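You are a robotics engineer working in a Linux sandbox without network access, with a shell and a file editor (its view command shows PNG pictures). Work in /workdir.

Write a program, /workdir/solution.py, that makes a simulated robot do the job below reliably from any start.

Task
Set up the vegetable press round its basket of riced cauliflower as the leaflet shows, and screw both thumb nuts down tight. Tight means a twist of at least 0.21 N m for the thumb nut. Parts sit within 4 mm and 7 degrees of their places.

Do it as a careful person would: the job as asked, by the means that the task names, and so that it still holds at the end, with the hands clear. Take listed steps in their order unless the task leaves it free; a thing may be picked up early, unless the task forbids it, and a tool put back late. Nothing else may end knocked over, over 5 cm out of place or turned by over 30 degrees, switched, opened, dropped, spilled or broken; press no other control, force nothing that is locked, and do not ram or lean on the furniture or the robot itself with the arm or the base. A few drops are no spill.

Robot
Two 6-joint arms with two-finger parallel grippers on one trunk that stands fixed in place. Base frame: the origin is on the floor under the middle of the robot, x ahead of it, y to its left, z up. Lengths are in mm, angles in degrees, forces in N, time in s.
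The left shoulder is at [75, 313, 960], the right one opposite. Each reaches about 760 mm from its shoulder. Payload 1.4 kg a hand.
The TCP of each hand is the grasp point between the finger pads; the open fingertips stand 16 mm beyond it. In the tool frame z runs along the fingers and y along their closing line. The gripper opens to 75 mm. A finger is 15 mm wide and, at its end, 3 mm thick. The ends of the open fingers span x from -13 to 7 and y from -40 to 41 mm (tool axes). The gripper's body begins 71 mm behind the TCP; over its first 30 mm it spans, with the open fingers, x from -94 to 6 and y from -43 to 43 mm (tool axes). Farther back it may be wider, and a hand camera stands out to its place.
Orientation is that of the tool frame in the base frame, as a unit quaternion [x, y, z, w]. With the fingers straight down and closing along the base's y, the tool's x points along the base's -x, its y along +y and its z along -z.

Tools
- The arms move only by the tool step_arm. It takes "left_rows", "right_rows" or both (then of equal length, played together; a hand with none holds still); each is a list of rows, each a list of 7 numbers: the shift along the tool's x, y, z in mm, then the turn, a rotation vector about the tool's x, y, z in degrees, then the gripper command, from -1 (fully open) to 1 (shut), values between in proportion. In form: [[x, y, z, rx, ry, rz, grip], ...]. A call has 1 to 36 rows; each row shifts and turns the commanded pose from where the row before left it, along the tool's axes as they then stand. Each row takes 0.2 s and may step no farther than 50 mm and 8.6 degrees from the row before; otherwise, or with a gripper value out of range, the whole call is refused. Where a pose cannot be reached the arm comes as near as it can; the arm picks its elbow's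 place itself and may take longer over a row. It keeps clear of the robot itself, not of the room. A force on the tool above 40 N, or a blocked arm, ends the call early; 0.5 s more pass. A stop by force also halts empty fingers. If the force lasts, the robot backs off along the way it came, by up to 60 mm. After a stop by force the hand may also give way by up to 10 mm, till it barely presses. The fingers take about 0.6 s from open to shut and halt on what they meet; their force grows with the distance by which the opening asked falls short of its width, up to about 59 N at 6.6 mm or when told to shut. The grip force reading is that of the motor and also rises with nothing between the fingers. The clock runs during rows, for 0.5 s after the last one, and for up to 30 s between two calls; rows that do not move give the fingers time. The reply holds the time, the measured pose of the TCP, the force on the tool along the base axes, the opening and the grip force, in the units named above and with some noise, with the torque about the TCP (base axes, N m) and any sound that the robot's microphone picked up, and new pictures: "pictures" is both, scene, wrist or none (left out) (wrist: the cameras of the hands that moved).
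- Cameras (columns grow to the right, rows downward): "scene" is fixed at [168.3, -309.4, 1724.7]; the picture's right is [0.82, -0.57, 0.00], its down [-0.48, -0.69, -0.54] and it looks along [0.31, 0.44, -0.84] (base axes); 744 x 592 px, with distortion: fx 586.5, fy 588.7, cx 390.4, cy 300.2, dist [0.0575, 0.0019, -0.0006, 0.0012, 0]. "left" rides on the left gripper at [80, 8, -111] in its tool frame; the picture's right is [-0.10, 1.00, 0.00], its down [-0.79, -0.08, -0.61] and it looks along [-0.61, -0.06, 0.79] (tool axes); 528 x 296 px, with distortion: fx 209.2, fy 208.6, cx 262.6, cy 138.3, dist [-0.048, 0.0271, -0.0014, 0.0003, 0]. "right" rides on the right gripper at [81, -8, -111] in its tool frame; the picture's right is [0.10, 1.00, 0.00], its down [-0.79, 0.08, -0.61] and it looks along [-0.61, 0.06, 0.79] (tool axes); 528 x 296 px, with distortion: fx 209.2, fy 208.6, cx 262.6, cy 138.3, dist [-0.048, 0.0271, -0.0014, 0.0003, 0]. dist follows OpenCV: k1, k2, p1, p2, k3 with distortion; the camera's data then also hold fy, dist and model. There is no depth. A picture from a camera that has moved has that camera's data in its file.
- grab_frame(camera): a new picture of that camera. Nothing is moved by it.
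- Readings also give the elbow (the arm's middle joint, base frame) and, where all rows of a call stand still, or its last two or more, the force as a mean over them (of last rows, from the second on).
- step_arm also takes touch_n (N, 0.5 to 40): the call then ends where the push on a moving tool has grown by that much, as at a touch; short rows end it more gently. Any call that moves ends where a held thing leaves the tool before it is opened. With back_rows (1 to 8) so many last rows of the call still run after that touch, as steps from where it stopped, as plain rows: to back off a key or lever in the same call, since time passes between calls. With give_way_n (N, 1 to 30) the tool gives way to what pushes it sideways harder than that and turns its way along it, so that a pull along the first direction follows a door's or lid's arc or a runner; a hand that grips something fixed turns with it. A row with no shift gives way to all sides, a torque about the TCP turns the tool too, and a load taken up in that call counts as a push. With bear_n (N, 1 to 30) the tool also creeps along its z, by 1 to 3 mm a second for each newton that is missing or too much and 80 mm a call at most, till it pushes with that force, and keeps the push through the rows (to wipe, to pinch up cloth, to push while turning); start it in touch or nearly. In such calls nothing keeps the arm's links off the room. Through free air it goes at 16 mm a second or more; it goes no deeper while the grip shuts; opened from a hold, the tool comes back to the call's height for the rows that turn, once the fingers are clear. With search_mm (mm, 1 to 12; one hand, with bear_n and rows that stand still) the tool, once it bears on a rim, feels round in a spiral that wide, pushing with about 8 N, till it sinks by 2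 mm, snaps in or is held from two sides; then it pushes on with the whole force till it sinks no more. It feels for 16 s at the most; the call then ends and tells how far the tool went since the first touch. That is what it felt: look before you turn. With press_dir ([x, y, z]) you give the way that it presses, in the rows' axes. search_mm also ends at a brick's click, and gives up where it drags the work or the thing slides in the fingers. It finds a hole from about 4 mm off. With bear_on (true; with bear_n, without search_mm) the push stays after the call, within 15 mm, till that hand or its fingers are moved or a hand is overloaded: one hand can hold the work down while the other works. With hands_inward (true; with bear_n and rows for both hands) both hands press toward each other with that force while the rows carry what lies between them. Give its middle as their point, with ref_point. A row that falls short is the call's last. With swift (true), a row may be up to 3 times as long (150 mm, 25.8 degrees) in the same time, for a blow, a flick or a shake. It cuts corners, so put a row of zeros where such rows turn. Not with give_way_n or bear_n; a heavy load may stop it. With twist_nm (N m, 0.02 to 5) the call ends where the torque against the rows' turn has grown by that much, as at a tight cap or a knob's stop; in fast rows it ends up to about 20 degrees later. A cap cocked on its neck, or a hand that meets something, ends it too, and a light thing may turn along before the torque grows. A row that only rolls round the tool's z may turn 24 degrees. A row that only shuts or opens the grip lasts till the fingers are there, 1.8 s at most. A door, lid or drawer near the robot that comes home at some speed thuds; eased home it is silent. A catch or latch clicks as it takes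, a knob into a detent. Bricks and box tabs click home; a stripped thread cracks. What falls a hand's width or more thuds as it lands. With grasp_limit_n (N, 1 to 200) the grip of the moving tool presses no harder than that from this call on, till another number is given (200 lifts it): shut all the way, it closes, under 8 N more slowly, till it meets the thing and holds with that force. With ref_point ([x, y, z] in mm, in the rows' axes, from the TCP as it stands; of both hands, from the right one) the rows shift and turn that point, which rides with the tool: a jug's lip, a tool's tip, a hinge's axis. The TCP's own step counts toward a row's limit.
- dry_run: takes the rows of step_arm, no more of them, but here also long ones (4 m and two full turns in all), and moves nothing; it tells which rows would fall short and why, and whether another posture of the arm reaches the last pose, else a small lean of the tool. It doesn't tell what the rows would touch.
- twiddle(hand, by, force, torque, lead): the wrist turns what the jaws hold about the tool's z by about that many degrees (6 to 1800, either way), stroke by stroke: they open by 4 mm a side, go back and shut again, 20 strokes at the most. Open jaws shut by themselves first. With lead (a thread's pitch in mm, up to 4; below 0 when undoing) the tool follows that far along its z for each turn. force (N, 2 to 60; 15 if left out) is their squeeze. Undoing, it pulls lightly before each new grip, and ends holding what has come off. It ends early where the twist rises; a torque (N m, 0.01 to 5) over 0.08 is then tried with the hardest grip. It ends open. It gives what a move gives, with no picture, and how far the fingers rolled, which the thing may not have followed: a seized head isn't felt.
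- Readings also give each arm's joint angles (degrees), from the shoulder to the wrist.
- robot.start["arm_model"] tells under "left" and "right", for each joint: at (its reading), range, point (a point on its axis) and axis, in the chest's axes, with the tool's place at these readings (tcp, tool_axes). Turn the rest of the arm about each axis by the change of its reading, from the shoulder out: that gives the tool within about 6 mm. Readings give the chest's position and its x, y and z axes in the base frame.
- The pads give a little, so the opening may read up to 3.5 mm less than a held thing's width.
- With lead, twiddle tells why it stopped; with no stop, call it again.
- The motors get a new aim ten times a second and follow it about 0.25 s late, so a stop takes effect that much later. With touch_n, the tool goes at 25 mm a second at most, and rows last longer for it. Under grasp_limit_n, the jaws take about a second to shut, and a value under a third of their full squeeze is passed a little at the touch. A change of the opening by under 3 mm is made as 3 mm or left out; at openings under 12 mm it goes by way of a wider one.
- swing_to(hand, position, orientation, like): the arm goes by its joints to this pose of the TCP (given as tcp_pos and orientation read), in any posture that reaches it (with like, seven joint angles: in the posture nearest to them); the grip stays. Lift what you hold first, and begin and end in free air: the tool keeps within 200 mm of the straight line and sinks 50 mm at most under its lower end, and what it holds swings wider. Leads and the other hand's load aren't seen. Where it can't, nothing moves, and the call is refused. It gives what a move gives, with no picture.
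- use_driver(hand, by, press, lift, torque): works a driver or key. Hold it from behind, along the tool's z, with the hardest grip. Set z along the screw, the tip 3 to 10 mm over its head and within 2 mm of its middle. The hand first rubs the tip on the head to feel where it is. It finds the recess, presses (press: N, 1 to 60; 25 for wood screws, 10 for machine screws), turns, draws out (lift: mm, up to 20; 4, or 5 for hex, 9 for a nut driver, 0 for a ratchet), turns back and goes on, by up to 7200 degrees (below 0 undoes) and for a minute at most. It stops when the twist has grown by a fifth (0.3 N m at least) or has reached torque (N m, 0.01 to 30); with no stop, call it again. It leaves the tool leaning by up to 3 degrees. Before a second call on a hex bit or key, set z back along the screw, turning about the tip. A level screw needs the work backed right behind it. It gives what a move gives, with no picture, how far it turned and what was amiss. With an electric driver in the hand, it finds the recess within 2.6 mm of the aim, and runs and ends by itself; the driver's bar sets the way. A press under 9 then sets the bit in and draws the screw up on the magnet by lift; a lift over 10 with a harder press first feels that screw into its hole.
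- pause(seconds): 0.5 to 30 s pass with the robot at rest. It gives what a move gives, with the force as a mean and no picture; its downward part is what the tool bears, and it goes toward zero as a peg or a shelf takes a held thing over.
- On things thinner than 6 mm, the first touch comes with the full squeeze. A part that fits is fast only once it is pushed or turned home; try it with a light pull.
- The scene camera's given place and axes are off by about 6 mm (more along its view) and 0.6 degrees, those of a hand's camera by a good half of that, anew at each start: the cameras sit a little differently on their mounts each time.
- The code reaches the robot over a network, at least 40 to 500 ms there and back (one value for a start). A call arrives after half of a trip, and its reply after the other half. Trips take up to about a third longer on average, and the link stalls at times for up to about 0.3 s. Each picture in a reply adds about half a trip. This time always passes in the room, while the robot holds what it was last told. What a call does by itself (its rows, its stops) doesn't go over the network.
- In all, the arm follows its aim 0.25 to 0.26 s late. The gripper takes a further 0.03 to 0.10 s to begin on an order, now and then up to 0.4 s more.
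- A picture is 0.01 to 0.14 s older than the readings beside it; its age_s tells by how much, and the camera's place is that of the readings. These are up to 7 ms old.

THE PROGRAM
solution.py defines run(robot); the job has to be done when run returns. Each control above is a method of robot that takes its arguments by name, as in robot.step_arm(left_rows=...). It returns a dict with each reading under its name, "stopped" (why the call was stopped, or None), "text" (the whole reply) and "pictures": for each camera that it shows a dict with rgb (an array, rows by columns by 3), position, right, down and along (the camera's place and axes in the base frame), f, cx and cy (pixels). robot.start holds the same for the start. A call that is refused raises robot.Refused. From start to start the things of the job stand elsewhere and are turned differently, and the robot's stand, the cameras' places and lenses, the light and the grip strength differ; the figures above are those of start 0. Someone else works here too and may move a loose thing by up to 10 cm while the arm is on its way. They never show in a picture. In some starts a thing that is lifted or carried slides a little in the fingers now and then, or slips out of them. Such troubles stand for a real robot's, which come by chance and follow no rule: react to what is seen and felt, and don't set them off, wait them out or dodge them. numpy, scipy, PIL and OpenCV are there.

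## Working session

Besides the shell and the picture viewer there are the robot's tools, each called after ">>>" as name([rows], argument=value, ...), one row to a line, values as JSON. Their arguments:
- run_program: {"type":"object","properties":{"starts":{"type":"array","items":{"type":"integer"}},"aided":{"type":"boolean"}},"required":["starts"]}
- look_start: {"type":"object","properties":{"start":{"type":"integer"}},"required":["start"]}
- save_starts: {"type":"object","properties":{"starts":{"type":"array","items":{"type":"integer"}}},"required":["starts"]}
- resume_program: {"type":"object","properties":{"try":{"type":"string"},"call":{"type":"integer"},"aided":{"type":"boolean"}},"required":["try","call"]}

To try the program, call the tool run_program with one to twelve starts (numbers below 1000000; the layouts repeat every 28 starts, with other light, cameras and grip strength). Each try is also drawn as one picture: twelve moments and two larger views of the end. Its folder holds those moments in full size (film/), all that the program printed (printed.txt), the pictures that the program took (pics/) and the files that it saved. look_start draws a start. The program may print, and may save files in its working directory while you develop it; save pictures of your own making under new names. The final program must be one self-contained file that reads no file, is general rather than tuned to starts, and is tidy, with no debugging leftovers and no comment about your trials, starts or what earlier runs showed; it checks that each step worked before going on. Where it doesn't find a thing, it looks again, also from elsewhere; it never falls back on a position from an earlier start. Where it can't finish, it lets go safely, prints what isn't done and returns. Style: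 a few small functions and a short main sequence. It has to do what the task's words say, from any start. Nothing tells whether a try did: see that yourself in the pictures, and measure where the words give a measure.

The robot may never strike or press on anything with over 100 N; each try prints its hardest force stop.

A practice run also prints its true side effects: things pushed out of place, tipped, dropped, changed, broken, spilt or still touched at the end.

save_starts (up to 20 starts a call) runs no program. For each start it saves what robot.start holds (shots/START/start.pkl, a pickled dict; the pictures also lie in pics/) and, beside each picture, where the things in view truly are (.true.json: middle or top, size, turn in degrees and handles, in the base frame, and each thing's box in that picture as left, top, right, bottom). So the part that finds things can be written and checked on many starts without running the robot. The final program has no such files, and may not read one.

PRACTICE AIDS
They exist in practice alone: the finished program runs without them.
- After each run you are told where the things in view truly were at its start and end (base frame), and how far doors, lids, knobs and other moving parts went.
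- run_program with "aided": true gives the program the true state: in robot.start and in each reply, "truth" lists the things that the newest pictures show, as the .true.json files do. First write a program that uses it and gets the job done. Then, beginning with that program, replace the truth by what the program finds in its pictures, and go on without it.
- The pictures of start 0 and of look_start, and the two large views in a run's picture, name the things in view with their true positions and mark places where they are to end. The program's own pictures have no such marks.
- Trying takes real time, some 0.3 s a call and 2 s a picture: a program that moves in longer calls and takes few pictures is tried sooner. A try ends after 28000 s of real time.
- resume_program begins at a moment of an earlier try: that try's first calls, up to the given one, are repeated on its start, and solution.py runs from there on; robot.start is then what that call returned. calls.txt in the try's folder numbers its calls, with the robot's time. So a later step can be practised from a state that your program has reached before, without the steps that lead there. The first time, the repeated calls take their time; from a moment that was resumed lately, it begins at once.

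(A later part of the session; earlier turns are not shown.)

```bash
cd /workdir && cat src/c_sight.py src/c_spot.py
```

```text
# ---------------------------------------------------------------- matching shapes to pictures

def hidden(shape, points, eye):
    """Which points the solids hide from the eye, all in the shape's frame."""
    rays = eye - points + 1e-6
    covered = np.zeros(points.shape[:-1], bool)

    def between(axis, low, high):
        a, b = (low + .15 - points[..., axis]) / rays[..., axis], (high - .15 - points[..., axis]) / rays[..., axis]
        return np.minimum(a, b), np.maximum(a, b)

    def within(x, radius):
        start, square = points[..., :2] - [x, 0], (rays[..., :2] ** 2).sum(-1)
        middle = -(start * rays[..., :2]).sum(-1) / square
        half = np.sqrt(np.maximum(middle ** 2 - ((start ** 2).sum(-1) - radius ** 2) / square, 0))
        return middle - half, middle + half

    for solid in shape:
        if isinstance(solid, Box):
            spans, bore = [between(0, -solid.half_x, solid.half_x), between(1, -solid.half_y, solid.half_y)], (9, 9)
        else:
            spans, bore = [within(solid.x, solid.radius - .15)], within(solid.x, solid.bore + .15)
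        enter, leave = np.swapaxes(spans + [between(2, solid.low, solid.high)], 0, 1)
        enter, leave = enter.max(0).clip(0), leave.min(0).clip(None, 1)
        covered |= (leave > enter) & ((bore[0] > enter) | (bore[1] < leave))
    return covered


def straight(a, b, spacing):
    """Points along an edge, each followed by the edge's direction."""
    a, b = np.array(a, float), np.array(b, float)
    count = 1 + int(norm(b - a) / spacing)
    return np.c_[a + np.outer((np.arange(count) + .5) / count, b - a), np.tile((b - a) / norm(b - a), (count, 1))]


def circle(x, radius, z, spacing):
    around = np.linspace(0, 2 * np.pi, max(10, int(2 * np.pi * radius / spacing)), False)
    cos, sin = np.cos(around), np.sin(around)
    return np.stack([x + radius * cos, radius * sin, 0 * cos + z, -sin, cos, 0 * cos], 1)


def outline(shape, eye, spacing):
    """The edges of a shape that the eye can see."""
    edges = []
    for solid in shape:
        levels = solid.low, solid.high
        if isinstance(solid, Box):
            posts = np.array([[1, 1], [-1, 1], [-1, -1], [1, -1]]) * solid[:2]
            edges += [straight([*a, z], [*b, z], spacing) for a, b in zip(posts, np.roll(posts, 1, 0)) for z in levels]
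        else:
            towards = eye[:2] - [solid.x, 0]
            sides = np.radians(heading(towards)) + np.array([1, -1]) * np.arccos(min(1, solid.radius / norm(towards)))
            posts = np.c_[solid.x + solid.radius * np.cos(sides), solid.radius * np.sin(sides)]
            edges += [circle(solid.x, solid.radius, z, spacing) for z in np.linspace(*levels, solid.rings)]
            edges += [circle(solid.x, solid.bore, z, spacing) for z in levels if solid.bore]
        edges += [straight([*post, solid.low], [*post, solid.high], spacing) for post in posts]
    edges = np.vstack(edges)
    return edges[~hidden(shape, edges[:, :3], eye)]


def finger_outline(width):
    edges = []
    for side in (1, -1):
        outer = [[FRONT, side * (width / 2 + thickness), z] for z, thickness, _ in BLADE[:-1]]
        inner = [[back, side * width / 2, z] for z, _, back in BLADE[:-1]]
        chain = outer[::-1] + [[FRONT, side * width / 2, BLADE[0, 0]]] + inner
        edges += [straight(a, b, 2) for a, b in zip(chain, chain[1:])]
    return np.vstack(edges)


def sample(image, pixels, method=cv2.INTER_LINEAR):
    grid = pixels.reshape(-1, pixels.shape[-2], 2).astype(np.float32)
    values = [cv2.remap(image, part, None, method) for part in np.array_split(grid, 1 + len(grid) // 30000)]
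    return np.concatenate(values).reshape(pixels.shape[:-1] + image.shape[2:])


# Warmth, pinkness, lightness and mottling of each thing: their usual values and their spreads.
COLOURS = {
    'table': ((42, -4, 10, 17), (15, 4, 45, 15)),
    'board': ((3, -9, 0, 17), (4, 2, 35, 15)),
    'base': ((40, 45, -40, 20), (20, 22, 45, 20)),
    'clutter': ((30, -2, -10, 45), (25, 10, 50, 35)),
    'drip pan': ((2, 1, 7, 16), (5, 3.5, 42, 14)),
    'drain grid': ((10, -62, 11, 30), (7, 14, 40, 30)),
    'basket': ((19, -5, -40, 33), (12, 3.5, 30, 18)),
    'press plate': ((5, -1, 33, 16), (4, 2, 22, 12)),
    'pusher block': ((34, 9, -45, 18), (12, 3.5, 47, 12)),
    'cross bar': ((49, -1, -26, 18), (9, 3, 30, 13)),
    'spring': ((9, 0, -25, 98), (10, 3.5, 40, 10)),
    'collar': ((80, -29, -25, 81), (35, 13, 52, 29)),
    'thumb nut': ((2, 2, -82, 41), (8, 4, 42, 28)),
}
BACKGROUND = 'table', 'board', 'base', 'clutter'


def density(tones, names):
    """How common these colours are on the named things."""
    total = 0
    for usual, spread in (np.float32(COLOURS[name]) for name in names):
        total += (1 + (tones - usual) ** 2 @ spread ** -2 / 6) ** -5 / spread.prod()
    return total


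class View:
    """A picture from a hand's camera, with the arm's readings at that moment."""

    def __init__(self, arm, picture):
        self.arm, self.picture, self.width = arm, picture, arm.width
        self.joints, self.error, self.other_arm = arm.joints, np.zeros(6), arm.other.balls(arm.other.pose, arm.other.width)
        rgb = picture['rgb'][:204].astype(np.float32)
        lab, (red, green, blue) = cv2.cvtColor(rgb / 255, cv2.COLOR_RGB2Lab), cv2.split(np.log(rgb + 10))
        mottling = cv2.morphologyEx(cv2.GaussianBlur(abs(lab - cv2.medianBlur(lab, 5))[..., 0], (0, 0), 1), cv2.MORPH_OPEN, np.ones((5, 5)))
        self.tones = 100 * np.dstack([.6 * red + .2 * green - .8 * blue, .8 * red - 1.4 * green + .6 * blue, green - 5, np.tanh(mottling / 2)])
        self.mask_fingers()
        smooth = cv2.GaussianBlur(lab * np.float32([1, 1.5, 1.5]), (0, 0), .7) / 32
        dx, dy = cv2.Scharr(smooth, -1, 1, 0), cv2.Scharr(smooth, -1, 0, 1)
        xx, xy, yy = (dx * dx).sum(-1), 2 * (dx * dy).sum(-1), (dy * dy).sum(-1)
        peak = cv2.dilate(xx + yy, np.ones((5, 5))) + 3 * np.median(xx + yy) + 2
        self.tensor, self.field = np.dstack([xx, xy, yy]), np.dstack([(xx - yy) / peak, xy / peak])
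        self.fields, self.maps = {}, {}

    def mask_fingers(self):
        self.clear = np.zeros(self.tones.shape[:2], np.uint8)
        self.clear[2:-2, 2:-2] = 1
        for side in (1, -1):
            hull = np.array([[x, side * (self.width / 2 + y), z + 2] for z, thickness, back in BLADE
                             for x in (FRONT + 1, back) for y in (-2, thickness + 3)])
            cv2.fillConvexPoly(self.clear, cv2.convexHull(self.project(carry(inv(self.arm.mount), hull)).astype(np.int32)), 0)

    def coloured_like(self, name):
        """How surely each pixel has the colour of that thing rather than that of the background."""
        if name not in self.maps:
            tones = self.tones - self.arm.cast
            self.maps = {name: density(tones, [name]) / (density(tones, {name, *BACKGROUND}) + 2e-9)}
        return self.maps[name]

    @cached_property
    def pits(self):
        """How plainly each pixel belongs to a small dark hole in wood."""
        light = cv2.GaussianBlur(np.exp(self.tones[..., 2] / 100), (0, 0), .7)
        warmth, pinkness, *_ = cv2.split(cv2.blur(self.tones, (15, 15)) - self.arm.cast)
        strokes = np.ones((1, 15)), np.ones((15, 1)), np.eye(11), np.eye(11)[::-1]
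        rim = np.min([cv2.morphologyEx(light, cv2.MORPH_CLOSE, np.uint8(stroke)) for stroke in strokes], 0)
        return cv2.dilate(np.tanh(4 * (rim - light) / (rim + .1)) ** 2 * ((warmth > 22) & (abs(pinkness) < 12)), np.ones((3, 3)))

    @property
    def camera(self):
        return stepped(self.arm.tool_pose(self.joints) @ self.arm.mount, self.error)

    def project(self, points):
        """Pixels of points that are given in the camera's frame."""
        lens = self.picture
        k1, k2, p1, p2 = lens['dist'][:4]
        depth = points[..., 2].clip(5)
        x, y = points[..., 0] / depth, points[..., 1] / depth
        square = x * x + y * y
        scale = 1 + square * (k1 + k2 * square) + 2 * (p1 * y + p2 * x)
        return np.stack([lens['f'] * (x * scale + p2 * square) + lens['cx'], lens['fy'] * (y * scale + p1 * square) + lens['cy']], -1)

    def trace(self, pose, edges):
        """Pixels and normals of the edges of something at that pose in the camera's frame."""
        pixels = self.project(carry(pose, edges[..., :3]))
        along = self.project(carry(pose, edges[..., :3] + edges[..., 3:] / 2)) - pixels + 1e-9
        return pixels, along[..., ::-1] * [1, -1] / norm(along, axis=-1, keepdims=True)

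    def support(self, pose, edges, blur, mottled=False):
        """How plainly the picture shows each edge, give or take the blur: 1 at best, 0 by chance."""
        if blur not in self.fields:
            self.fields = {blur: cv2.GaussianBlur(self.field, (0, 0), blur) * np.hypot(1, blur / .9, dtype=np.float32)}
        pixels, normals = self.trace(pose.astype(np.float32), edges.astype(np.float32))
        field, x, y = sample(self.fields[blur], pixels), normals[..., 0], normals[..., 1]
        support = (field[..., 0] * (x * x - y * y) + field[..., 1] * 2 * x * y).clip(-.5, 1)
        return support + sample(self.tones, pixels)[..., 3] / 143 - .5 if mottled else support

    def nearest_edges(self, pixels, normals, reach):
        """How far along each normal the likeliest edge lies, and how much to trust it."""
        shifts, (x, y) = np.arange(-reach - 1, reach + 1.1, .25), normals.T
        tensors = sample(self.tensor, pixels[:, None] + shifts[:, None] * normals[:, None])
        profile = np.sqrt(abs((tensors * np.c_[x * x, x * y, y * y][:, None]).sum(-1)))
        profile = cv2.GaussianBlur(profile, (9, 1), 1.6)
        before, here, after = profile[:, :-2], profile[:, 1:-1], profile[:, 2:]
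        merit = (here > before) * (here >= after) * here / (here + 4) * np.exp(-1.4 * (shifts[1:-1] / reach) ** 2)
        best = np.arange(len(pixels)), merit.argmax(1)
        before, here, after = before[best], here[best], after[best]
        fraction = ((before - after) / (before - 2 * here + after - 1e-6)).clip(-1, 1)
        return shifts[best[1] + 1] + fraction / 8, (merit[best] > 0) * here ** 2 / (here ** 2 + 9)

    def shows(self, points, things):
        """Which points lie in the picture, hidden neither by an arm nor by one of the things."""
        camera, (middles, radii) = self.camera, self.other_arm
        rays, middles = carry(inv(camera), points), carry(inv(camera), middles)
        shown = sample(self.clear, self.project(rays[:, None]))[:, 0] > 0
        rays, points = rays[shown], points[shown]
        squares, products = (rays ** 2).sum(1, keepdims=True), rays @ middles.T
        share = (products / squares).clip(0, 1)
        covered = (share * (share * squares - 2 * products) < (radii + 2.5) ** 2 - (middles ** 2).sum(1)).any(1)
        for thing in things:
            middle = (inv(camera) @ [*thing.middle, 1])[:3]
            near = middle @ middle - (rays @ middle) ** 2 / squares[:, 0] < thing.size ** 2
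            if near.any():
                covered[near] |= hidden(thing.shape, carry(inv(thing.pose), points[near]), (inv(thing.pose) @ camera)[:3, 3])
        shown[shown] = ~covered
        return shown

    def edges(self, thing, things=(), coarse=1):
        """The edges of a thing that are in sight among the other things."""
        edges = outline(thing.shape, (inv(thing.pose) @ self.camera)[:3, 3], coarse * (1 + thing.radius / 30))
        return edges[self.shows(carry(thing.pose, edges[:, :3]), [other for other in things if other is not thing])]


def climb(score, middle, spread, blurs, count=300):
    """Random search for the values with the best score, which narrows as the blur shrinks."""
    rng, scatter = np.random.default_rng(0), np.diag(np.square(spread))
    for blur in blurs:
        trials = rng.multivariate_normal(middle, scatter, count)
        best = trials[np.argsort(-score(trials, blur))[:count // 15]]
        middle, scatter = best.mean(0), .75 * (best - middle).T @ (best - middle) / len(best) + .15 * scatter
    return middle


def fit(sightings, poses_for, values, spread, reaches):
    """Adjusts values until the sighted edges lie on edges of the pictures.

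    A sighting is a view and the edges of something in it; poses_for(values) gives each sighting's pose
    in its camera's frame. The spread tells how far from zero each value may be expected.
    """
    values, prior = np.array(values, float), np.diag(np.asarray(spread, float) ** -2)
    for reach in reaches:
        poses = poses_for(values)
        slopes = np.stack([step_between(poses, poses_for(values + nudge)) * 100 for nudge in np.eye(len(values)) / 100], -1)
        rows = [np.zeros((0, len(values) + 2))]
        for (view, edges), pose, slope in zip(sightings, poses, slopes):
            if len(edges):
                pixels, normals = view.trace(pose, edges)
                moved = view.project(carry(stepped(pose, np.eye(6) / 100), edges[:, :3])) - pixels
                rows.append(np.column_stack([(100 * moved * normals).sum(-1).T @ slope, *view.nearest_edges(pixels, normals, reach)]))
        rows, change = np.vstack(rows), 0 * values
        effect, misses, trust = rows[:, :-2], rows[:, -2], rows[:, -1]
        for _ in range(5):
            weighted = effect.T * trust / (1 + ((misses - effect @ change) / (.3 * reach)) ** 2)
            change = np.linalg.solve(weighted @ effect + prior, weighted @ misses - prior @ values)
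        values += change
    return values


def matcher(views, thing, things=(), coarse=2):
    """A function that tells how well the views bear out the thing at poses near its own."""
    sightings = [(view, inv(view.camera), view.edges(thing, things, coarse)) for view in views]
    count = 8 + sum(len(edges) for *_, edges in sightings)
    return lambda poses, blur: sum((view.support(seen @ poses, edges, blur, thing.name == 'spring').sum(-1) for view, seen, edges in sightings if len(edges)),
                                   np.zeros(poses.shape[:-2])) / count


VIEW_SPREAD = np.array([.8, .8, .8, .15, .15, .15])


def refine(views, thing, things, spread, blurs):
    """Moves the thing, within about the spread, to where the views show it; returns how well they do."""
    match, rough = matcher(views, thing, things), Thing(thing.name, thing.pose)
    nudge = climb(lambda nudges, blur: match(rough.nudged(nudges), blur) - .004 * ((nudges / spread) ** 2).sum(1), np.zeros(6), spread, blurs)
    thing.pose, cameras = rough.nudged(nudge), np.array([view.camera for view in views])
    values = fit([(view, view.edges(thing, things)) for view in views],
                 lambda values: inv(stepped(cameras, values[6:].reshape(-1, 6))) @ rough.nudged(values[:6]),
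                 np.r_[nudge, np.zeros(6 * len(views))], np.r_[spread, np.tile(VIEW_SPREAD, len(views) - 1), VIEW_SPREAD / 4], (2, 1.5, 1.5, 1))
    thing.pose = rough.nudged(values[:6])
    return matcher(views, thing, things)(thing.pose, 1)


def anchor(view, landmarks, things):
    """Corrects the pose of the view's camera by where the landmarks appear."""
    camera, poses = view.camera, np.array([landmark.pose for landmark in landmarks])
    view.error = fit([(view, view.edges(landmark, things)) for landmark in landmarks], lambda error: inv(stepped(camera, error)) @ poses,
                     np.zeros(6), VIEW_SPREAD, (4, 4, 3, 2, 1.5, 1.5))


def table_grid(spacing, height):
    x, y = np.mgrid[100:860:spacing, -720:760:spacing]
    return np.dstack([x, y, 0 * x + height]).astype(float)


def coloured_slab(views, name, yaws, allowed=lambda grid: True):
    """The rough pose of the slab whose top best covers a patch of its colour."""
    slab = SHAPES[name][0]
    grid, votes, counts = table_grid(8, TABLE + slab.high), 0, .5
    for view in views:
        pixels = view.project(carry(inv(view.camera), grid))
        votes += sample(view.clear, pixels) * (sample(view.coloured_like(name), pixels) * allowed(grid) - .3)
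        counts += sample(view.clear, pixels)
    around = np.dstack([*np.mgrid[-240:241:8, -240:241:8], np.zeros((61, 61))])
    masks = [(abs(carry(frame(yaw=-yaw), around)[..., :2]) < slab[:2]).all(-1) for yaw in yaws]
    scores = np.array([cv2.filter2D(votes / counts, -1, mask / mask.sum(), borderType=cv2.BORDER_CONSTANT) for mask in masks])
    if scores.max() < .08:
        raise Failed(f'the {name} is not to be seen')
    turn, row, column = np.unravel_index(scores.argmax(), scores.shape)
    return Thing(name, frame(*grid[row, column, :2], TABLE, yaw=yaws[turn]))


# ---------------------------------------------------------------- calibration

ERROR_SPREAD = np.array([.7, 1, 1, 2.5, 2.5, 2, 10, 6, 5, .5, 1.5, .01, 3, 3, 5, .25, .25, .25, 4])


def slid(pose, values):
    """The pose, slid and turned on the table."""
    return frame(*pose[:3, 3]) @ frame(values[..., 0], values[..., 1], yaw=values[..., 2]) @ frame(*-pose[:3, 3]) @ pose


def slide_into_place(views, thing, spread, blurs, things=()):
    """Slides the thing on the table to where the views show it; returns how well they do."""
    match = matcher(views, thing, things, 3)
    thing.pose = slid(thing.pose, climb(lambda slides, blur: match(slid(thing.pose, slides), blur), np.zeros(3), spread, blurs))
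    return match(thing.pose, 1)


def calibrate_colours(arm, views):
    """Finds the camera's colour cast from the table and the slabs on it."""
    tones = np.vstack([view.tones[:150:8, ::8][view.clear[:150:8, ::8] > 0] for view in views])
    casts = np.float32(np.transpose(combos(np.arange(-24, 25), np.arange(-12, 13), 0, 0)))
    arm.cast = max(casts, key=lambda cast: np.log1p(density(tones - cast, ['board', 'table']) * 3e5).mean() - cast @ cast / 3000)


def calibrate_mount(arm, views):
    """Finds where the camera sits from where the fingers appear."""
    shifts = np.stack(combos(np.arange(-10, 11), np.arange(-10, 11), np.arange(-15, 16, 3), 0, 0, 0), 1)
    tools = inv(stepped(arm.read_mount, shifts))
    scores = sum(view.support(tools, finger_outline(view.width)[::3], 1).mean(1) for view in views)
    arm.errors[12:18] = shifts[scores.argmax()]
    for view in views:
        view.mask_fingers()


def calibrate_roughly(arm, views, base):
    """Searches for the arm's errors and the base's pose that explain the views; returns that pose."""
    known, edges = arm.errors[6:], [outline(base.shape, (inv(base.pose) @ view.camera)[:3, 3], 25) for view in views]

    def score(trials, blur):
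        arm.errors = np.c_[trials[:, :6], np.tile(known, (len(trials), 1))]
        poses = slid(base.pose, trials[:, 6:])
        return np.mean([view.support(inv(view.camera) @ poses, some, blur).mean(1) for view, some in zip(views, edges)], 0)

    best = climb(score, np.zeros(9), np.r_[ERROR_SPREAD[:6], 15, 15, 5], np.repeat([9, 6, 4, 3, 2, 1], 4), 900)
    arm.errors = np.r_[best[:6], known]
    return slid(base.pose, best[6:])


def calibrate_elbow(arm, views, landmarks):
    """Searches for the error of the stretched elbow that explains the views."""
    views, scores = [view for view in views if view.arm is arm and stretch(view.joints)], {}
    for error in np.linspace(-3, 3, 25):
        arm.errors[18] = error
        scores[error] = sum(matcher(views, landmark)(landmark.pose, 1.5) for landmark in landmarks) - error ** 2 / 50
    arm.errors[18] = max(scores, key=scores.get)


def calibrate(arms, views, landmarks, things, reaches):
    """Fits the arms' errors and the landmarks' places on the table to all the views."""
    starts = [landmark.pose for landmark in landmarks]
    views = [view for arm in arms for view in views if view.arm is arm]

    def poses_for(values):
        cameras = []
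        for arm, errors in zip(arms, values[:38].reshape(2, 19)):
            arm.errors = errors.copy()
            cameras += list(inv(arm.tool_pose(np.array([view.joints for view in views if view.arm is arm])) @ arm.mount))
        for landmark, start, slide in zip(landmarks, starts, values[38:].reshape(-1, 3)):
            landmark.pose = slid(start, slide)
        tools = {arm: inv(arm.mount) for arm in arms}
        return np.concatenate([cameras @ landmark.pose for landmark in landmarks] + [[tools[view.arm] for view in views]])

    sightings = [(view, view.edges(landmark, things)) for landmark in landmarks for view in views]
    sightings += [(view, finger_outline(view.width)[::3]) for view in views]
    values = np.concatenate([arm.errors for arm in arms] + [np.zeros(3 * len(landmarks))])
    poses_for(fit(sightings, poses_for, values, np.r_[ERROR_SPREAD, ERROR_SPREAD, [50, 50, 20] * len(landmarks)] / 5, reaches))


# ---------------------------------------------------------------- spotting loose parts

# Each part's colour (Lab) and the angles by which it can lie tipped.
# The shiny springs are known by their mottling, and the bar, whose wood looks like the table, by its holes.
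LOOKS = {'drain grid': ((54, -27, 22), (0,)), 'basket': ((44, 1, 12), (0,)), 'drip pan': ((70, 1, 1), (0,)),
         'press plate': ((82, 1, 6), (0,)), 'pusher block': ((32, 10, 15), (0, 90)), 'collar': ((42, 4, 36), (0, 30)),
         'thumb nut': ((24, 1, 1), (0, 46, 90, 180)), 'spring': ((48, 2, 6), (0, 90, 90)), 'cross bar': ((52, 12, 29), (0,))}
EYES = frame(*combos(0, 0, 0, 0, np.arange(6, 180, 12), np.arange(0, 360, 20)))


@cache
def templates(name):
    """For each side that a part is seen from: 32 of its edges in order round its middle, 8 points on it and 8 beside it."""
    part, rings = Thing(name, frame()), []
    shape = part.shape[:1] if name == 'cross bar' else part.shape
    for eye in EYES:
        edges = outline(shape, part.middle + 300 * eye[:3, 2], .7 + part.radius / 30) - [*part.middle, 0, 0, 0]
        edges = edges[np.unique((edges[:, :3] @ eye[:3, :2] * 12 / part.size).round(), axis=0, return_index=True)[1]]
        rings.append(edges[np.argsort(heading(edges[:, :3] @ eye[:3, :3]))[np.linspace(0, len(edges) - 1, 32).astype(int)]])
    rings = np.float32(rings)
    return rings, np.hstack([scale * rings[:, ::4, :3] for scale in (.65, 1.8)])


def pitted(views, points, things):
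    """How plainly the views show a hole at each point; a point that none of them shows stays doubtful."""
    total, weights = np.full(len(points), .06), np.full(len(points), .3)
    for view in views:
        shown = view.shows(points, things)
        if shown.any():
            seen = carry(inv(view.camera), points[shown])
            weight = (250 / norm(seen, axis=1).clip(250)) ** 2
            total[shown] += weight * sample(view.pits, view.project(seen[:, None]))[:, 0]
            weights[shown] += weight
    return total / weights


def likeness(views, name, poses, things, blur):
    """How well the views bear out a part's edges all round, and its colour, with its middle at each of many poses."""
    colour, total, weights = np.float32([*LOOKS[name][0], 1]), np.zeros((len(poses), 6)), np.full((len(poses), 1), .4)
    tolerance = np.float32([40, 7, 12, .3] if name == 'spring' else [8, 3, 5, 9] + abs(colour) / 4)
    for view in views:
        shown = view.shows(poses[:, :3, 3], things)
        if shown.any():
            seen = (inv(view.camera) @ poses[shown]).astype(np.float32)
            sides = ((seen[:, None, :3, 3] @ seen[:, :3, :3])[:, 0] @ EYES[:, :3, 2].T).argmin(1)
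            edges, points = (template[sides] for template in templates(name))
            quarters = view.support(seen, edges, blur).reshape(-1, 4, 8).mean(2)
            tints = np.exp(-(sample(view.lab, view.project(carry(seen, points))) - colour) ** 2 @ tolerance ** -2 / 2)
            weight = (250 / norm(seen[:, :3, 3:], axis=1).clip(250)) ** 2
            total[shown] += weight * np.c_[quarters, tints.reshape(-1, 2, 8).mean(2)]
            weights[shown] += weight
    *quarters, inside, outside = (total / weights).T
    scores = (np.mean(quarters, 0) + np.min(quarters, 0)) * np.minimum(.25 + inside, .5) + .5 * inside - .3 * outside
    if name == 'cross bar':
        holes = [pitted(views, (poses @ [x, 0, 9, 1])[:, :3], things) for x in (ROD_X, -ROD_X)]
        scores = .33 * scores + .35 * (np.mean(holes, 0) + np.min(holes, 0))
    return scores


def ground(points, slabs):
    """The height of the table, or of a slab on it, under each point."""
    heights = np.full(points.shape[:-1], float(TABLE))
    for slab in slabs:
        box = slab.shape[0]
        heights[(abs((points - slab.pose[:3, 3]) @ slab.pose[:3, :2]) < box[:2]).all(-1)] = TABLE + box.high + ROUNDING
    return heights


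def spot(views, name, places, slabs, things):
    """The likeness and the pose of the likeliest such part that rests near one of the places and is none of the things."""
    rng, part = np.random.default_rng(0), Thing(name, frame())
    skin = part.skin() - part.middle

    def thrown(somewhere):
        return frame(*somewhere[:, :2].T, pitch=rng.choice(LOOKS[name][1], len(somewhere)), yaw=rng.uniform(0, 360, len(somewhere)))

    if name == 'cross bar':
        holes = np.repeat(places * [1, 1, 0], 8, 0) + rng.uniform([-4, -4, TABLE + 16], [4, 4, TABLE + 30], (8 * len(places), 3))
        poses = thrown(np.repeat(holes[np.argsort(-pitted(views, holes, things))[:200]], 150, 0)) @ frame(ROD_X)
    else:
        poses = thrown(np.repeat(places, len(LOOKS[name][1]), 0))
    for blur, count in zip(np.geomspace(2 + min(part.size, 70) / 25, 1, 9), (300, 100, 60, 40, 30, 20, 20, 10, 10)):
        points = carry(poses, skin)
        poses[:, 2, 3] += (ground(points, slabs) - points[..., 2]).max(1)
        poses = poses[np.min([thing.distance(poses[:, :3, 3] + [0, 0, 3]) for thing in things], 0) > 5.5]
        scores = likeness(views, name, poses, things, blur)
        order = np.argsort(-scores)
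        kinds = np.c_[poses[order, :2, 3] / 25, poses[order, :3, 2] * 1.2].round()
        best = poses[order[np.sort(np.unique(kinds, axis=0, return_index=True)[1])[:count]]]
        parents = np.resize(best, (int(300 * count ** .5), 4, 4))
        nudges = frame(*rng.normal(0, blur * np.r_[1.2, 1.2, 0, np.array([35, 35, 70]) / part.size], (len(parents), 6)).T)
        children = rigid((nudges @ parents)[:, :3, :3], (nudges + parents)[:, :3, 3])
        poses = np.concatenate([best, children, thrown(children[:10 * count, :3, 3])])
    return scores.max(), best[0] @ frame(z=-part.height / 2)
```

```bash
cd /workdir && cat src/d_bench.py
```

```text
# ---------------------------------------------------------------- the bench

# Poses of the left tool (x, y, yaw, tilt) high above everything; the right one's are their mirror images.
LOOKOUTS = [(230, 200, 20, 18), (250, 170, -15, 18), (280, 200, -70, 24), (260, 260, -40, 17), (250, 300, 0, 16)]
SURE = .52  # the likeness of a part from afar that needs no closer look
LOOSE_SPREAD = np.array([4, 4, 4, 3, 3, 3])


def lookout(arm, x, y, yaw, tilt):
    return frame(x, arm.side * y, 1050, pitch=180 - tilt, yaw=arm.side * yaw)


class Bench:
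    """The two arms and what they have found out about the things on the table."""

    def __init__(self, robot):
        self.arms = left, right = Arm(robot, 'left'), Arm(robot, 'right')
        left.other, right.other = right, left
        self.furniture = [Thing('stand', frame())]
        self.base, self.boards, self.loose, self.fitted = None, [], [], []
        self.rng = np.random.default_rng(0)

    @property
    def things(self):
        return self.slabs + self.loose + self.fitted

    @property
    def slabs(self):
        return [self.base] + self.boards

    def besides(self, part):
        return [thing for thing in self.furniture + self.things if thing is not part]

    def obstacles(self, arm):
        return self.besides(arm.load) + [arm.other]

    def move(self, arm, goal):
        arm.follow(arm.route(goal, self.obstacles(arm)))

    def park(self, arm):
        """Takes the arm up and back, and aside if the press stands before it."""
        aside = np.clip((arm.side * self.base.pose[1, 3] - 80) / 3, 0, 60)
        goal = arm.root @ frame(yaw=arm.side * aside) @ inv(arm.root) @ lookout(arm, *LOOKOUTS[-1])
        if norm(step_between(arm.pose, goal)) > 30:
            self.move(arm, goal)

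    def nearer_arm(self, point):
        """The arm that is nearer to the point, with the other one out of its way."""
        arm = self.arms[int(point[1] < 0)]
        self.park(arm.other)
        return arm

    def watch(self, arm, target, distance, earlier=(), stretched=False, count=1200):
        """Moves the arm's camera to a clear view of the target that differs from the earlier views."""
        draw, obstacles = self.rng.uniform, self.obstacles(arm)
        poses = frame(pitch=180 - draw(-10, 60, count), yaw=heading(target - arm.root[:3, 3]) + draw(-80, 80, count))
        poses = poses @ frame(roll=draw(-15, 15, count))
        farther = draw(0, 1, count) ** 2
        aims = arm.mount @ frame(roll=draw(10, 19, count) * 170 / distance, pitch=draw(-15, 15, count)) @ frame(z=distance * (1 + farther))
        poses[:, :3, 3] = target - (poses @ aims)[:, :3, 3]
        poses = poses[(arm.gaps(poses, obstacles, OPEN).min(1) > 22) & (poses[:, 2, 3] > TABLE + 75)]
        rays = (poses @ arm.mount)[:, :3, 3] - target
        lengths = norm(rays, axis=1)
        rays /= lengths[:, None]
        sight = target + rays[:, None] * np.arange(50, distance, 12)[:, None]
        merit = np.min([obstacle.distance(sight) for obstacle in obstacles], (0, 2)).clip(-15, 15) / 20 - lengths / distance
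        merit += 2 * rays[:, 2].clip(0, .6) - norm(poses[:, :3, 3] - arm.pose[:3, 3], axis=1) / 1500
        merit += stretch(arm.read_joints(poses)) * (.8 if stretched else -.4)
        for view in earlier:
            before = view.camera[:3, 3] - target
            merit += norm(np.cross(rays, before / norm(before)), axis=1) * 1.5 / len(earlier)
        for pose in poses[np.argsort(-merit)[:4]]:
            try:
                self.move(arm, pose)
                arm.set_opening(OPEN)
                return arm.look()
            except Failed:
                continue
        raise Failed(f'the {arm.name} hand finds no place to look from')

    def look_out(self):
        """Views of the whole table from high above."""
        views = []
        for arm in self.arms:
            arm.follow([frame(*arm.pose[:2, 3], 1050, pitch=155), lookout(arm, *LOOKOUTS[-1])])
        for arm in self.arms:
            for place in LOOKOUTS:
                arm.follow([lookout(arm, *place)])
                views.append(arm.look())
        return views

    def find_base(self, views):
        """Finds the red base, and from it how far the arms' readings are off."""
        own = {arm: [view for view in views if view.arm is arm] for arm in self.arms}
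        for arm in self.arms:
            calibrate_mount(arm, own[arm])
            calibrate_colours(arm, own[arm])
        self.base = coloured_slab(views, 'base', np.arange(-90, 90, 4))
        poses = [calibrate_roughly(arm, own[arm], self.base) for arm in self.arms]
        self.base.pose = stepped(poses[0], step_between(*poses) / 2)
        for arm, pose in zip(self.arms, poses):
            arm.errors[6:12] = step_between(arm.root, self.base.pose @ inv(pose) @ arm.root)
        calibrate(self.arms, views, [self.base], [], (3, 3, 2, 2, 1.5, 1.5))

    def find_furniture(self, views):
        """Finds the green boards on both sides, the leaflet behind the left one, and how far to the right the room may end."""
        for side in (1, -1):
            board = coloured_slab(views, 'board', np.arange(-44, 45, 4), lambda grid: side * grid[..., 1] > side * self.base.pose[1, 3])
            slide_into_place(views, board, [15, 15, 4], np.repeat([6, 4, 2, 1], 2))
            self.boards.append(board)
        leaflet = Thing('leaflet', self.boards[0].pose @ frame(195, pitch=31))
        slide_into_place(views, leaflet, [15, 25, 4], np.repeat([9, 6, 4, 2, 1], 2))
        self.furniture += [leaflet, Thing('wall', self.boards[1].pose @ frame(y=-390))]

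    def look_over(self):
        """Views of the press, of both boards and of the table round them."""
        views = []
        for arm, board in zip(self.arms, self.boards):
            self.park(arm.other)
            for count in range(4):
                views.append(self.watch(arm, self.base.pose[:3, 3] + [0, 0, 50], 290, views[-1 - count:], stretched=count == 3))
            for x, y in ((-130, -100), (30, -100), (170, -100), (130, 70), (0, 150), (-110, 80)):
                views.append(self.watch(arm, (board.pose @ [x, arm.side * y, 10, 1])[:3], 250, views[-1:], stretched=True))
        return views

    def survey(self):
        """Looks over the table, first from above and then from closer by, and finds all the parts."""
        views = self.look_out()
        self.find_base(views)
        self.find_furniture(views)
        self.furniture.append(Thing('unseen parts', frame(600, 0, TABLE)))
        views += self.look_over()
        self.furniture.pop()
        calibrate(self.arms, views, self.slabs, self.slabs, (5, 4, 3, 3))
        for arm in self.arms:
            calibrate_elbow(arm, views, self.slabs)
        calibrate(self.arms, views, self.slabs, self.slabs, (3, 2, 2, 1.5, 1.5))
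        guesses = [self.guess(name, views, self.places) for name in LOOKS for _ in range(1 + (name in PAIRED))]
        for likely, part in guesses:
            if likely < SURE and not self.inspect(part):
                self.seek(part, views, 3)

    @property
    def places(self):
        """Points all over the part of the table where things may lie."""
        grid = table_grid(7, TABLE)
        return grid[np.min([slab.distance(grid) for slab in self.slabs], 0) < 150]

    def guess(self, name, views, places):
        """Adds the likeliest such part near the places to the loose ones; returns its likeness and the part."""
        likely, pose = spot(views, name, places, self.slabs, self.furniture + self.things)
        self.loose.append(Thing(name, pose))
        return likely, self.loose[-1]

    def circle_round(self, target, distance, count=2):
        """Views of the target from different sides."""
        arm, views = self.nearer_arm(target), []
        for _ in range(count):
            views.append(self.watch(arm, target, distance, views))
        return views

    def inspect(self, part):
        """Looks closely at a part and corrects its pose; returns the views if each of them bears it out."""
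        others = self.besides(part)
        for _ in range(3):
            views = self.circle_round(part.middle, part.viewing_distance)
            refine(views, part, others, LOOSE_SPREAD, (4, 3, 2, 1))
            guesses = [(likeness(views, part.name, part.centred[None], others, 1)[0], part.pose),
                       spot(views, part.name, part.middle + self.rng.normal(0, 20 + part.radius / 1.5, (2500, 3)), self.slabs, others)]
            likely, part.pose = max(guesses, key=lambda guess: guess[0])
            if likely < .32:
                return None
            refine(views, part, others, LOOSE_SPREAD / 2, (2, 1, 1))
            if all(likeness([view], part.name, part.centred[None], others, 1.5) + matcher([view], part, others)(part.pose, 1) > .42 for view in views):
                return views

    def seek(self, part, views, tries):
        """Inspects the places where the views make a part likeliest, one after the other; returns close views once it is found."""
        places = self.places
        for _ in range(tries):
            part.pose = spot(views, part.name, places, self.slabs, self.besides(part))[1]
            places = places[part.distance(places + [0, 0, 15]) > 20]
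            if close_views := self.inspect(part):
                return close_views

    def locate(self, part):
        """Returns close views of a part. If it isn't where it was, it is sought nearby, and then everywhere."""
        last_seen = np.r_[part.middle[:2], TABLE + 20]
        views = self.inspect(part) or self.seek(part, self.circle_round(last_seen, 300, 3), 2)
        views = views or self.seek(part, self.look_over(), 4)
        if not views:
            raise Failed(f'the {part.name} is not to be found')
        return views
```

```bash
cd /workdir && cat src/e_plan.py
```

```text
# ---------------------------------------------------------------- planning how to hold and move a part

# How thick a part is where it is gripped, how high, how deep the fingers may reach beyond, and how far off its axis.
Grip = namedtuple('Grip', 'width heights depths asides alongs', defaults=((0,), (0,)))
GRIPS = {
    'drip pan': Grip(3.5, (24,), (12,), (66.2, -66.2)),
    'drain grid': Grip(4.2, (24,), (8,), (48.1, -48.1)),
    'basket': Grip(3, (74,), (16,), (43.5, -43.5)),
    'press plate': Grip(21, (26,), (6,)),
    'pusher block': Grip(42, (44,), (8,)),
    'cross bar': Grip(36, (12,), (4,), alongs=(0, 20, -20)),
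    'spring': Grip(17, (26,), (6, 1.5)),
    'collar': Grip(22, (7.5,), (0,)),
    'thumb nut': Grip(32, (17, 14), (3,)),
}
PLAY = 12  # how much wider than a part the fingers open
BACK_OFF = frame(z=-30)
RELAY = 2.5  # putting a part down on its way weighs as much as this risk
Leg = namedtuple('Leg', 'risk arm hold goal')


def holds(name):
    """Poses of the part in the tool's frame in which it can be held, and their drawbacks."""
    grip = GRIPS[name]
    tilt, height, depth, aside, along = combos(np.arange(-60, 141, 5), *grip[1:])
    tools = frame(along, aside, height, pitch=202 - tilt) @ frame(z=depth, pitch=-22) @ inv(PAD)
    return inv(tools), ((tilt - 22) / 70) ** 2 + abs(along) / 100 + (grip.depths[0] - depth + grip.heights[0] - height) / 15


def spins(part):
    """Turns that leave the part looking the same."""
    flips = (0, 180) if part.name in ('pusher block', 'cross bar', 'spring', 'collar') else (0,)
    flip, yaw = combos(flips, np.arange(0, 360, 180 if part.name == 'cross bar' else 10))
    return frame(z=part.height / 2, pitch=flip, yaw=yaw) @ frame(z=-part.height / 2)


def access(bench, arm, part, pose, rise, some_holds):
    """For each hold, the tool's best pose to lift the part by the rise from that pose, or to lower it there, and its risk."""
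    obstacles = bench.besides(part) + [Thing(part.name, pose)]
    # A thin wall or a spring can be taken with the fingers canted: it lines up with them as they shut.
    spin, cant = combos(range(len(spins(part))), (0, 10, -10, 20, -20) if pose is part.pose and GRIPS[part.name].width < 20 else 0)
    tools = pose @ spins(part)[spin] @ inv(some_holds)[:, None] @ frame(z=8, roll=cant) @ frame(z=-8)
    gaps, free = np.full(tools.shape[:2] + (3,), 999.), (tools[..., 2, 2] < .2) & (arm.spare(tools) > 1)
    for way in (tools, frame(z=rise) @ tools, tools @ BACK_OFF, frame(z=rise / 2) @ tools):
        if free.any():
            gaps[free] = np.minimum(gaps[free], arm.gaps(way[free], obstacles, GRIPS[part.name].width + PLAY))
            free &= (gaps > [6, 3, -1.5]).all(-1)
    risks = np.where(free, np.exp(-gaps.clip(-5) / [30, 12, 3]) @ [2, 2, .5] + abs(cant) / 20, np.inf)
    return tools[np.arange(len(tools)), risks.argmin(1)], risks.min(1)


def rests(bench, part, count):
    """Free, level places on and between the boards where the part can be put down."""
    draw, (left, right) = bench.rng.uniform, (board.pose for board in bench.boards)
    pitch = bench.rng.choice((0, 0, 90) if lean(part.pose) > 60 else (0,), 1000)
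    poses = stepped(left, draw(-.1, 1.1, (1000, 1)) * step_between(left, right)) @ frame(draw(-110, 80, 1000), pitch=pitch, yaw=draw(0, 360, 1000))
    points = np.hstack([carry(poses, part.skin()) + shift for shift in np.transpose(combos((-12, 12), (-12, 12), 0))])
    floors = ground(points, bench.slabs)
    lifts = (floors - points[..., 2]).max(1)
    room = np.min([thing.distance(points + np.outer(lifts, [0, 0, 1])[:, None]) for thing in [bench.base] + bench.loose if thing is not part], (0, 2))
    return (frame(z=lifts) @ poses)[(np.ptp(floors, 1) == 0) & (room > 15)][:count]


def first_leg(bench, part, stations, rise):
    """The first leg of the least risky way by which the part gets to the last station, from that high above it."""
    (some_holds, drawbacks), poses = holds(part.name), [part.pose, *stations]
    found = [[access(bench, arm, part, pose, rise if pose is poses[-1] else 30, some_holds) for arm in bench.arms] for pose in poses]
    risks = np.array([[risk for _, risk in row] for row in found])
    # A small part rights itself if it is let go a little askew, as if it were in a neighbouring hold.
    askew = norm(step_between(*(some_holds[k] for k in combos(*2 * [range(len(some_holds))]))), axis=1).reshape(len(some_holds), -1)
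    changes = np.where(askew < (17 if part.size < 25 else 1), (askew / 15) ** 2, np.inf) + risks[..., None, :]
    legs = risks[:, None] + np.concatenate([changes[:-1].min(-1) + RELAY, risks[-1:]]) + drawbacks
    onward = np.r_[np.full(len(stations), np.inf), 0]
    for _ in range(3):
        onward[1:-1] = (legs.min((2, 3)) + onward).min(1)[1:-1]
    totals = legs[0] + onward[:, None, None]
    station, arm, hold = np.unravel_index(totals.argmin(), totals.shape)
    goal = found[station][arm][0][changes[station, arm, hold].argmin()] @ some_holds[hold]
    return Leg(totals.min(), bench.arms[arm], some_holds[hold], goal if station < len(stations) else None)


class Seat:
    """A part's place in the press. Heights are those of its foot above the table."""

    def __init__(self, bench, name, x, mouth, bottom):
        self.bench, self.name, self.x, self.mouth, self.bottom = bench, name, x, mouth, bottom
        self.safe = max(bottom, mouth - 30)  # from here on the part finds its way by itself
        self.rise = mouth - self.safe + 12

    def at(self, height):
        return self.bench.base.pose @ frame(self.x, 0, height)

    def leg(self, part, relays=0):
        return first_leg(self.bench, part, [*rests(self.bench, part, relays), self.at(self.safe)], self.rise)


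# The leaflet's steps: how high each part's foot is where it first meets the press, and in its place.
STEPS = {'drip pan': (36, 30), 'drain grid': (51, 34), 'basket': (58, 40), 'press plate': (111, 90), 'pusher block': (124, 100),
         'cross bar': (235, 160), 'spring': (235, 178), 'collar': (235, 213.5), 'thumb nut': (235, 229.5)}
PAIRED = 'spring', 'collar', 'thumb nut'


def seats_for(bench, name):
    return [Seat(bench, name, x, *STEPS[name]) for x in ((ROD_X, -ROD_X) if name in PAIRED else (0,))]
```

```bash
cd /workdir && cat src/f_work.py main.txt
```

```text
# ---------------------------------------------------------------- handling the parts

HELD_SPREAD = np.array([4, 4, 4, 5, 5, 3])
PUSH = 3.5  # N with which a part is eased into its place


def take(bench, arm, part, hold, views):
    """Grips the part in that hold, after a last look from the hand itself, and lifts it."""
    width = GRIPS[part.name].width
    tool = access(bench, arm, part, part.pose, 30, hold[None])[0][0]
    grasp = inv(part.pose) @ tool
    bench.park(arm.other)
    arm.set_opening(width + PLAY)
    bench.move(arm, tool @ BACK_OFF)
    view = arm.look()
    refine(views + [view], part, bench.things, LOOSE_SPREAD / 2, (2, 1, 1))
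    if len(view.edges(part, bench.things)) > 40 and matcher([view], part, bench.things)(part.pose, 1) < .13:
        raise Failed(f'the {part.name} is no longer where it was')
    tool, arm.engaged = part.pose @ grasp, True
    arm.settle(tool @ frame(z=-22), 2)
    arm.follow([tool], pace=4)
    arm.settle(tool)
    if norm(step_between(arm.pose, tool)[:3]) > 4.5:
        raise Failed(f'the fingers do not get round the {part.name}')
    arm.set_opening(0)
    if not .85 * width - 1.5 < arm.width < width + 5:
        raise Failed(f'the fingers have not got hold of the {part.name}')
    arm.load, arm.origin, arm.hold = part, tool @ hold, frame(*step_between(arm.pose, tool)[:3].clip(-5, 5) * [1, 0, 1]) @ hold
    arm.follow([frame(z=30) @ tool], pace=10)


def let_go(arm):
    """Opens the fingers a little and draws them back."""
    width, arm.load = max(arm.width, GRIPS[arm.load.name].width if arm.load else 0), None
    if not arm.opening:
        arm.set_opening(min(width + PLAY, OPEN))
    arm.follow([arm.pose @ BACK_OFF], pace=10)
    arm.engaged = False


def lower(arm, tool, step):
    """Lowers the load step by step towards that pose of the tool, easing it on where it sticks; returns the way that is left."""
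    left, push = (arm.pose - tool)[2, 3], 0
    while left > 1:
        arm.follow([frame(z=left - 2 if push else max(left - step, -1.5)) @ tool], pace=2, push=push)
        before, left = left, min(left, (arm.pose - tool)[2, 3])
        stuck = left > before - 1
        if stuck and push:
            break
        push = PUSH * stuck
    if arm.push:
        arm.follow([frame(z=left - 1) @ tool], push=0)
    return left


def put_down(bench, arm, goal):
    """Sets the load down on the table or on a board, about as the goal tells."""
    points = carry(goal, arm.load.skin())
    tool = frame(z=(ground(points, bench.slabs) - points[:, 2]).max()) @ goal @ inv(arm.hold)
    bench.move(arm, frame(z=30) @ tool)
    arm.settle(frame(z=8) @ tool)
    lower(arm, tool, 4)
    let_go(arm)


def align(bench, arm, goal):
    """Brings the load to the goal over the press, by both hands' views of the load and the press."""
    part, earlier, match = arm.load, [], 0
    bench.move(arm, frame(z=10) @ goal @ inv(arm.hold))
    for attempt in range(4):
        own = arm.look()
        views = [arm.other.look() if match > .25 else bench.watch(arm.other, part.pose[:3, 3], part.viewing_distance + 20, earlier + [own]), own]
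        for view in views:
            anchor(view, [bench.base], bench.things)
        match, earlier = refine(views, part, bench.things, HELD_SPREAD / (2 if match > .25 else 1), (6, 4, 3, 2, 1, 1)), earlier + views[:1]
        change = abs(step_between(arm.pose @ arm.hold, part.pose)).max()
        if match > .25:
            arm.hold = inv(arm.pose) @ part.pose
            if attempt and change < 2.5:
                break
            arm.settle(goal @ inv(arm.hold), 2)
    part.pose = arm.pose @ arm.hold
    bench.park(arm.other)


def feel_in(arm, tool, depth, reach):
    """Tries the likeliest spots round that pose of the tool, one by one, until the load sinks in by the depth; returns the pose that did it."""
    shifts = np.stack(combos(*2 * [np.arange(-4, 4.1, .25) * reach]), 1)
    odds, drift = np.exp(-norm(shifts, axis=1) / reach), np.zeros(2)
    for _ in range(25):
        shift = shifts[(np.exp(-(cdist(shifts, shifts) / reach) ** 2) @ odds).argmax()]
        above = frame(*(shift - drift)) @ tool
        arm.settle(frame(z=3) @ above, 1)
        left = lower(arm, frame(z=-depth - 2) @ above, 5)
        reached = (arm.pose - tool)[:2, 3]
        if left < 2:
            return frame(*reached) @ tool
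        arm.follow([frame(z=4) @ above], push=0)
        if (arm.pose - tool)[2, 3] < -1:
            return frame(*reached) @ tool
        odds *= 1 - .85 * np.exp(-(norm(shifts - reached, axis=1) / reach) ** 4)
        drift += (reached - shift) / 2
    raise Failed(f'the {arm.load.name} does not go in')


def set_in(bench, arm, seat):
    """Lowers the load into its seat as far as the hand can follow it, and lets go."""
    part = arm.load
    tool = access(bench, arm, part, seat.at(seat.safe), seat.rise, arm.hold[None])[0][0]
    mouth = frame(z=seat.mouth - seat.safe) @ tool @ arm.hold
    align(bench, arm, frame(z=8) @ mouth)
    depth = seat.mouth - seat.bottom
    tool = feel_in(arm, mouth @ inv(arm.hold), min(7, .65 * depth), 1.5)
    way = frame(z=-np.linspace(0, depth, 16)) @ tool
    free = (arm.gaps(np.array([way, way @ BACK_OFF]), bench.obstacles(arm), arm.width + PLAY) > [6, 6, 0]).all((0, 2))
    with suppress(Failed):
        lower(arm, frame(z=-max(depth * (free.cumprod().sum() - 1) / 15, seat.mouth - seat.safe)) @ tool, 7)
    let_go(arm)


def sits_at(bench, part, place):
    """Looks whether the part sits at about that place in the press, and notes where it is seen."""
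    part.pose = place
    views = bench.circle_round(part.middle, part.viewing_distance + 20)
    for view in views:
        anchor(view, [bench.base], bench.things)
    match = refine(views, part, bench.things, LOOSE_SPREAD * [.5, .5, 1, .7, .7, .3], (4, 3, 2, 1))
    return match > .2 and norm((part.pose - place)[:3, 3]) < 5 and lean(part.pose) < 6


def free_hand(bench, arm):
    """Puts down what the hand still holds, or draws the fingers back from what they were about to take."""
    if arm.load:
        arm.follow([frame(z=15) @ arm.pose], pace=5)
        choices = [access(bench, arm, arm.load, pose, 30, arm.hold[None]) for pose in (arm.origin, *rests(bench, arm.load, 10))]
        put_down(bench, arm, min(choices, key=lambda choice: choice[1])[0][0] @ arm.hold)
    elif arm.engaged:
        let_go(arm)


def move_on(bench, part, seat):
    """Takes a loose part to its seat or, where no one hold will do for that, to a better place to take it from."""
    views = bench.locate(part)
    leg = seat.leg(part)
    if leg.risk > RELAY + .5:
        leg = seat.leg(part, 14)
    if leg.risk == np.inf:
        raise Failed(f'neither hand can take the {part.name} to its place')
    take(bench, leg.arm, part, leg.hold, views)
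    if leg.goal is None:
        set_in(bench, leg.arm, seat)
    else:
        put_down(bench, leg.arm, leg.goal)


def fit_part(bench, part, seat):
    """Tells whether the part is seen in its seat, and moves it on if it isn't."""
    place = seat.at(seat.bottom)
    if norm((part.pose - place)[:2, 3]) < 25 and any(sits_at(bench, part, place) for _ in range(2)):
        part.pose = place
        return True
    move_on(bench, part, seat)
    return False


def persist(bench, step, part, target, tries):
    """Repeats a step, each time with empty hands, until it tells that it is done."""
    for _ in range(tries):
        try:
            for arm in bench.arms:
                free_hand(bench, arm)
            if step(bench, part, target):
                return
        except Failed as trouble:
            print(f'Trying again: {trouble}.')
    raise Failed(f'the {part.name} does not get into its place')


def fit_parts(bench, name):
    """Does one step of the leaflet; of a pair, each part goes to the rod that suits it better."""
    parts, seats = [part for part in bench.loose if part.name == name], seats_for(bench, name)
    if len(seats) > 1:
        seats = min(seats, seats[::-1], key=lambda order: sum(min(seat.leg(part).risk, 2 * RELAY) for part, seat in zip(parts, order)))
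    for part, seat in zip(parts, seats):
        persist(bench, fit_part, part, seat, 12)
        bench.loose.remove(part)
        bench.fitted.append(part)


# ---------------------------------------------------------------- the thumb nuts

PITCH, THREAD = 1.25, 8.3  # the rods' pitch, and how far a nut runs down until it is tight
TIGHT = .34  # N m beyond the usual twist of the running nut, which holds the joints' friction


def swing(bench, arm, nut):
    """The longest run of poses, 5 degrees apart, in which the hand can turn the nut clockwise."""
    some_holds, drawbacks = holds(nut.name)
    tools = frame(*nut.pose[:3, 3], yaw=np.arange(0, -720, -5)) @ inv(some_holds)[:, None]
    free = (arm.gaps(np.array([tools, frame(z=-THREAD) @ tools]), bench.besides(nut), GRIPS[nut.name].width + PLAY) > [30, 15, 3]).all((0, -1))
    runs = free.cumsum(1) - np.maximum.accumulate(free.cumsum(1) * ~free, 1)
    best, last = np.unravel_index((runs - 30 * drawbacks[:, None]).argmax(), runs.shape)
    return tools[best, last + 1 - runs[best, last]:last + 1]


def stroke(arm, way, step, twists):
    """Grips the nut and turns it along the way, noting the twist after each step; returns the poses passed and whether it is tight."""
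    width = GRIPS['thumb nut'].width
    arm.settle(way[0], 1.5)
    arm.set_opening(0)
    if abs(arm.width - width) > 5:
        raise Failed('the fingers have not got hold of the thumb nut')
    for end in range(1 + step, len(way) + 1, step):
        arm.follow(way[end - step:end][::-3][::-1], push=0)
        twists.append(arm.reading('wrist_torque')[2])
        if tight := twists[-1] > np.median(twists) + TIGHT:
            break
    arm.set_opening(width + PLAY)
    return way[:end], tight


def screw(bench, nut, travel, gently):
    """Turns the nut down, stroke by stroke, by that travel or until it is tight; tells whether it is."""
    arm, way = max(((arm, swing(bench, arm, nut)) for arm in bench.arms), key=lambda choice: len(choice[1]))
    if len(way) < 6:
        raise Failed('neither hand has room to turn the thumb nut')
    passed, tight, poses_left, twists = way[:len(way) // 2], False, int(travel / PITCH * 72), [.15] * 5
    bench.park(arm.other)
    arm.set_opening(GRIPS[nut.name].width + PLAY)
    bench.move(arm, passed[-1] @ BACK_OFF)
    arm.engaged = True
    while poses_left > 4 and not tight:
        arm.follow(passed[::3][::-1])
        passed, tight = stroke(arm, way[:poses_left], 1 if gently else len(way[1:poses_left]), twists)
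        down, poses_left = frame(z=(1 - len(passed)) * PITCH / 72), poses_left + 1 - len(passed)
        way, passed, nut.pose = down @ way, down @ passed, down @ nut.pose
    let_go(arm)
    return tight


def run_down(bench, nut, place):
    """Turns the nut down to just above its last place; tells whether it is seen to have come down."""
    screw(bench, nut, (nut.pose - place)[2, 3] - 2, gently=False)
    return height_over(bench, nut, place) < 4.5


def tighten(bench, nut, place):
    """Screws the nut on until it is tight; tells whether it is, and is seen in its last place."""
    tight = screw(bench, nut, (nut.pose - place)[2, 3] + 2.5, gently=True)
    return height_over(bench, nut, place) < 2 and tight


def height_over(bench, nut, place):
    """Looks how far the nut has still to go down its rod to that place."""
    expected = nut.pose
    seen = sits_at(bench, nut, expected) or sits_at(bench, nut, frame(z=THREAD - 1) @ place)
    height = np.clip(((nut.pose if seen else expected) - place)[2, 3], 0, THREAD)
    nut.pose = frame(z=height) @ place
    return height


def tighten_nuts(bench):
    """Runs both nuts down to their collars, so that the bar stays level, and then screws each one tight."""
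    places = {part: frame(z=-THREAD) @ part.pose for part in bench.fitted if part.name == 'thumb nut'}
    for step in (run_down, tighten):
        for nut, place in places.items():
            persist(bench, step, nut, place, 4)


# ---------------------------------------------------------------- the job

def withdraw(bench):
    """Leaves both hands empty and clear of everything."""
    for finish in (free_hand, Bench.park) if bench.base else ():
        for arm in bench.arms:
            with suppress(Failed):
                finish(bench, arm)


def run(robot):
    bench = Bench(robot)
    try:
        bench.survey()
        for name in STEPS:
            fit_parts(bench, name)
        tighten_nuts(bench)
    except Failed as trouble:
        missing = [name for name in STEPS if sum(part.name == name for part in bench.fitted) <= (name in PAIRED)]
        print(f'Stopped: {trouble}. Not done:', *(f'fitting a {name},' for name in missing), 'tightening the thumb nuts.')
    withdraw(bench)
```

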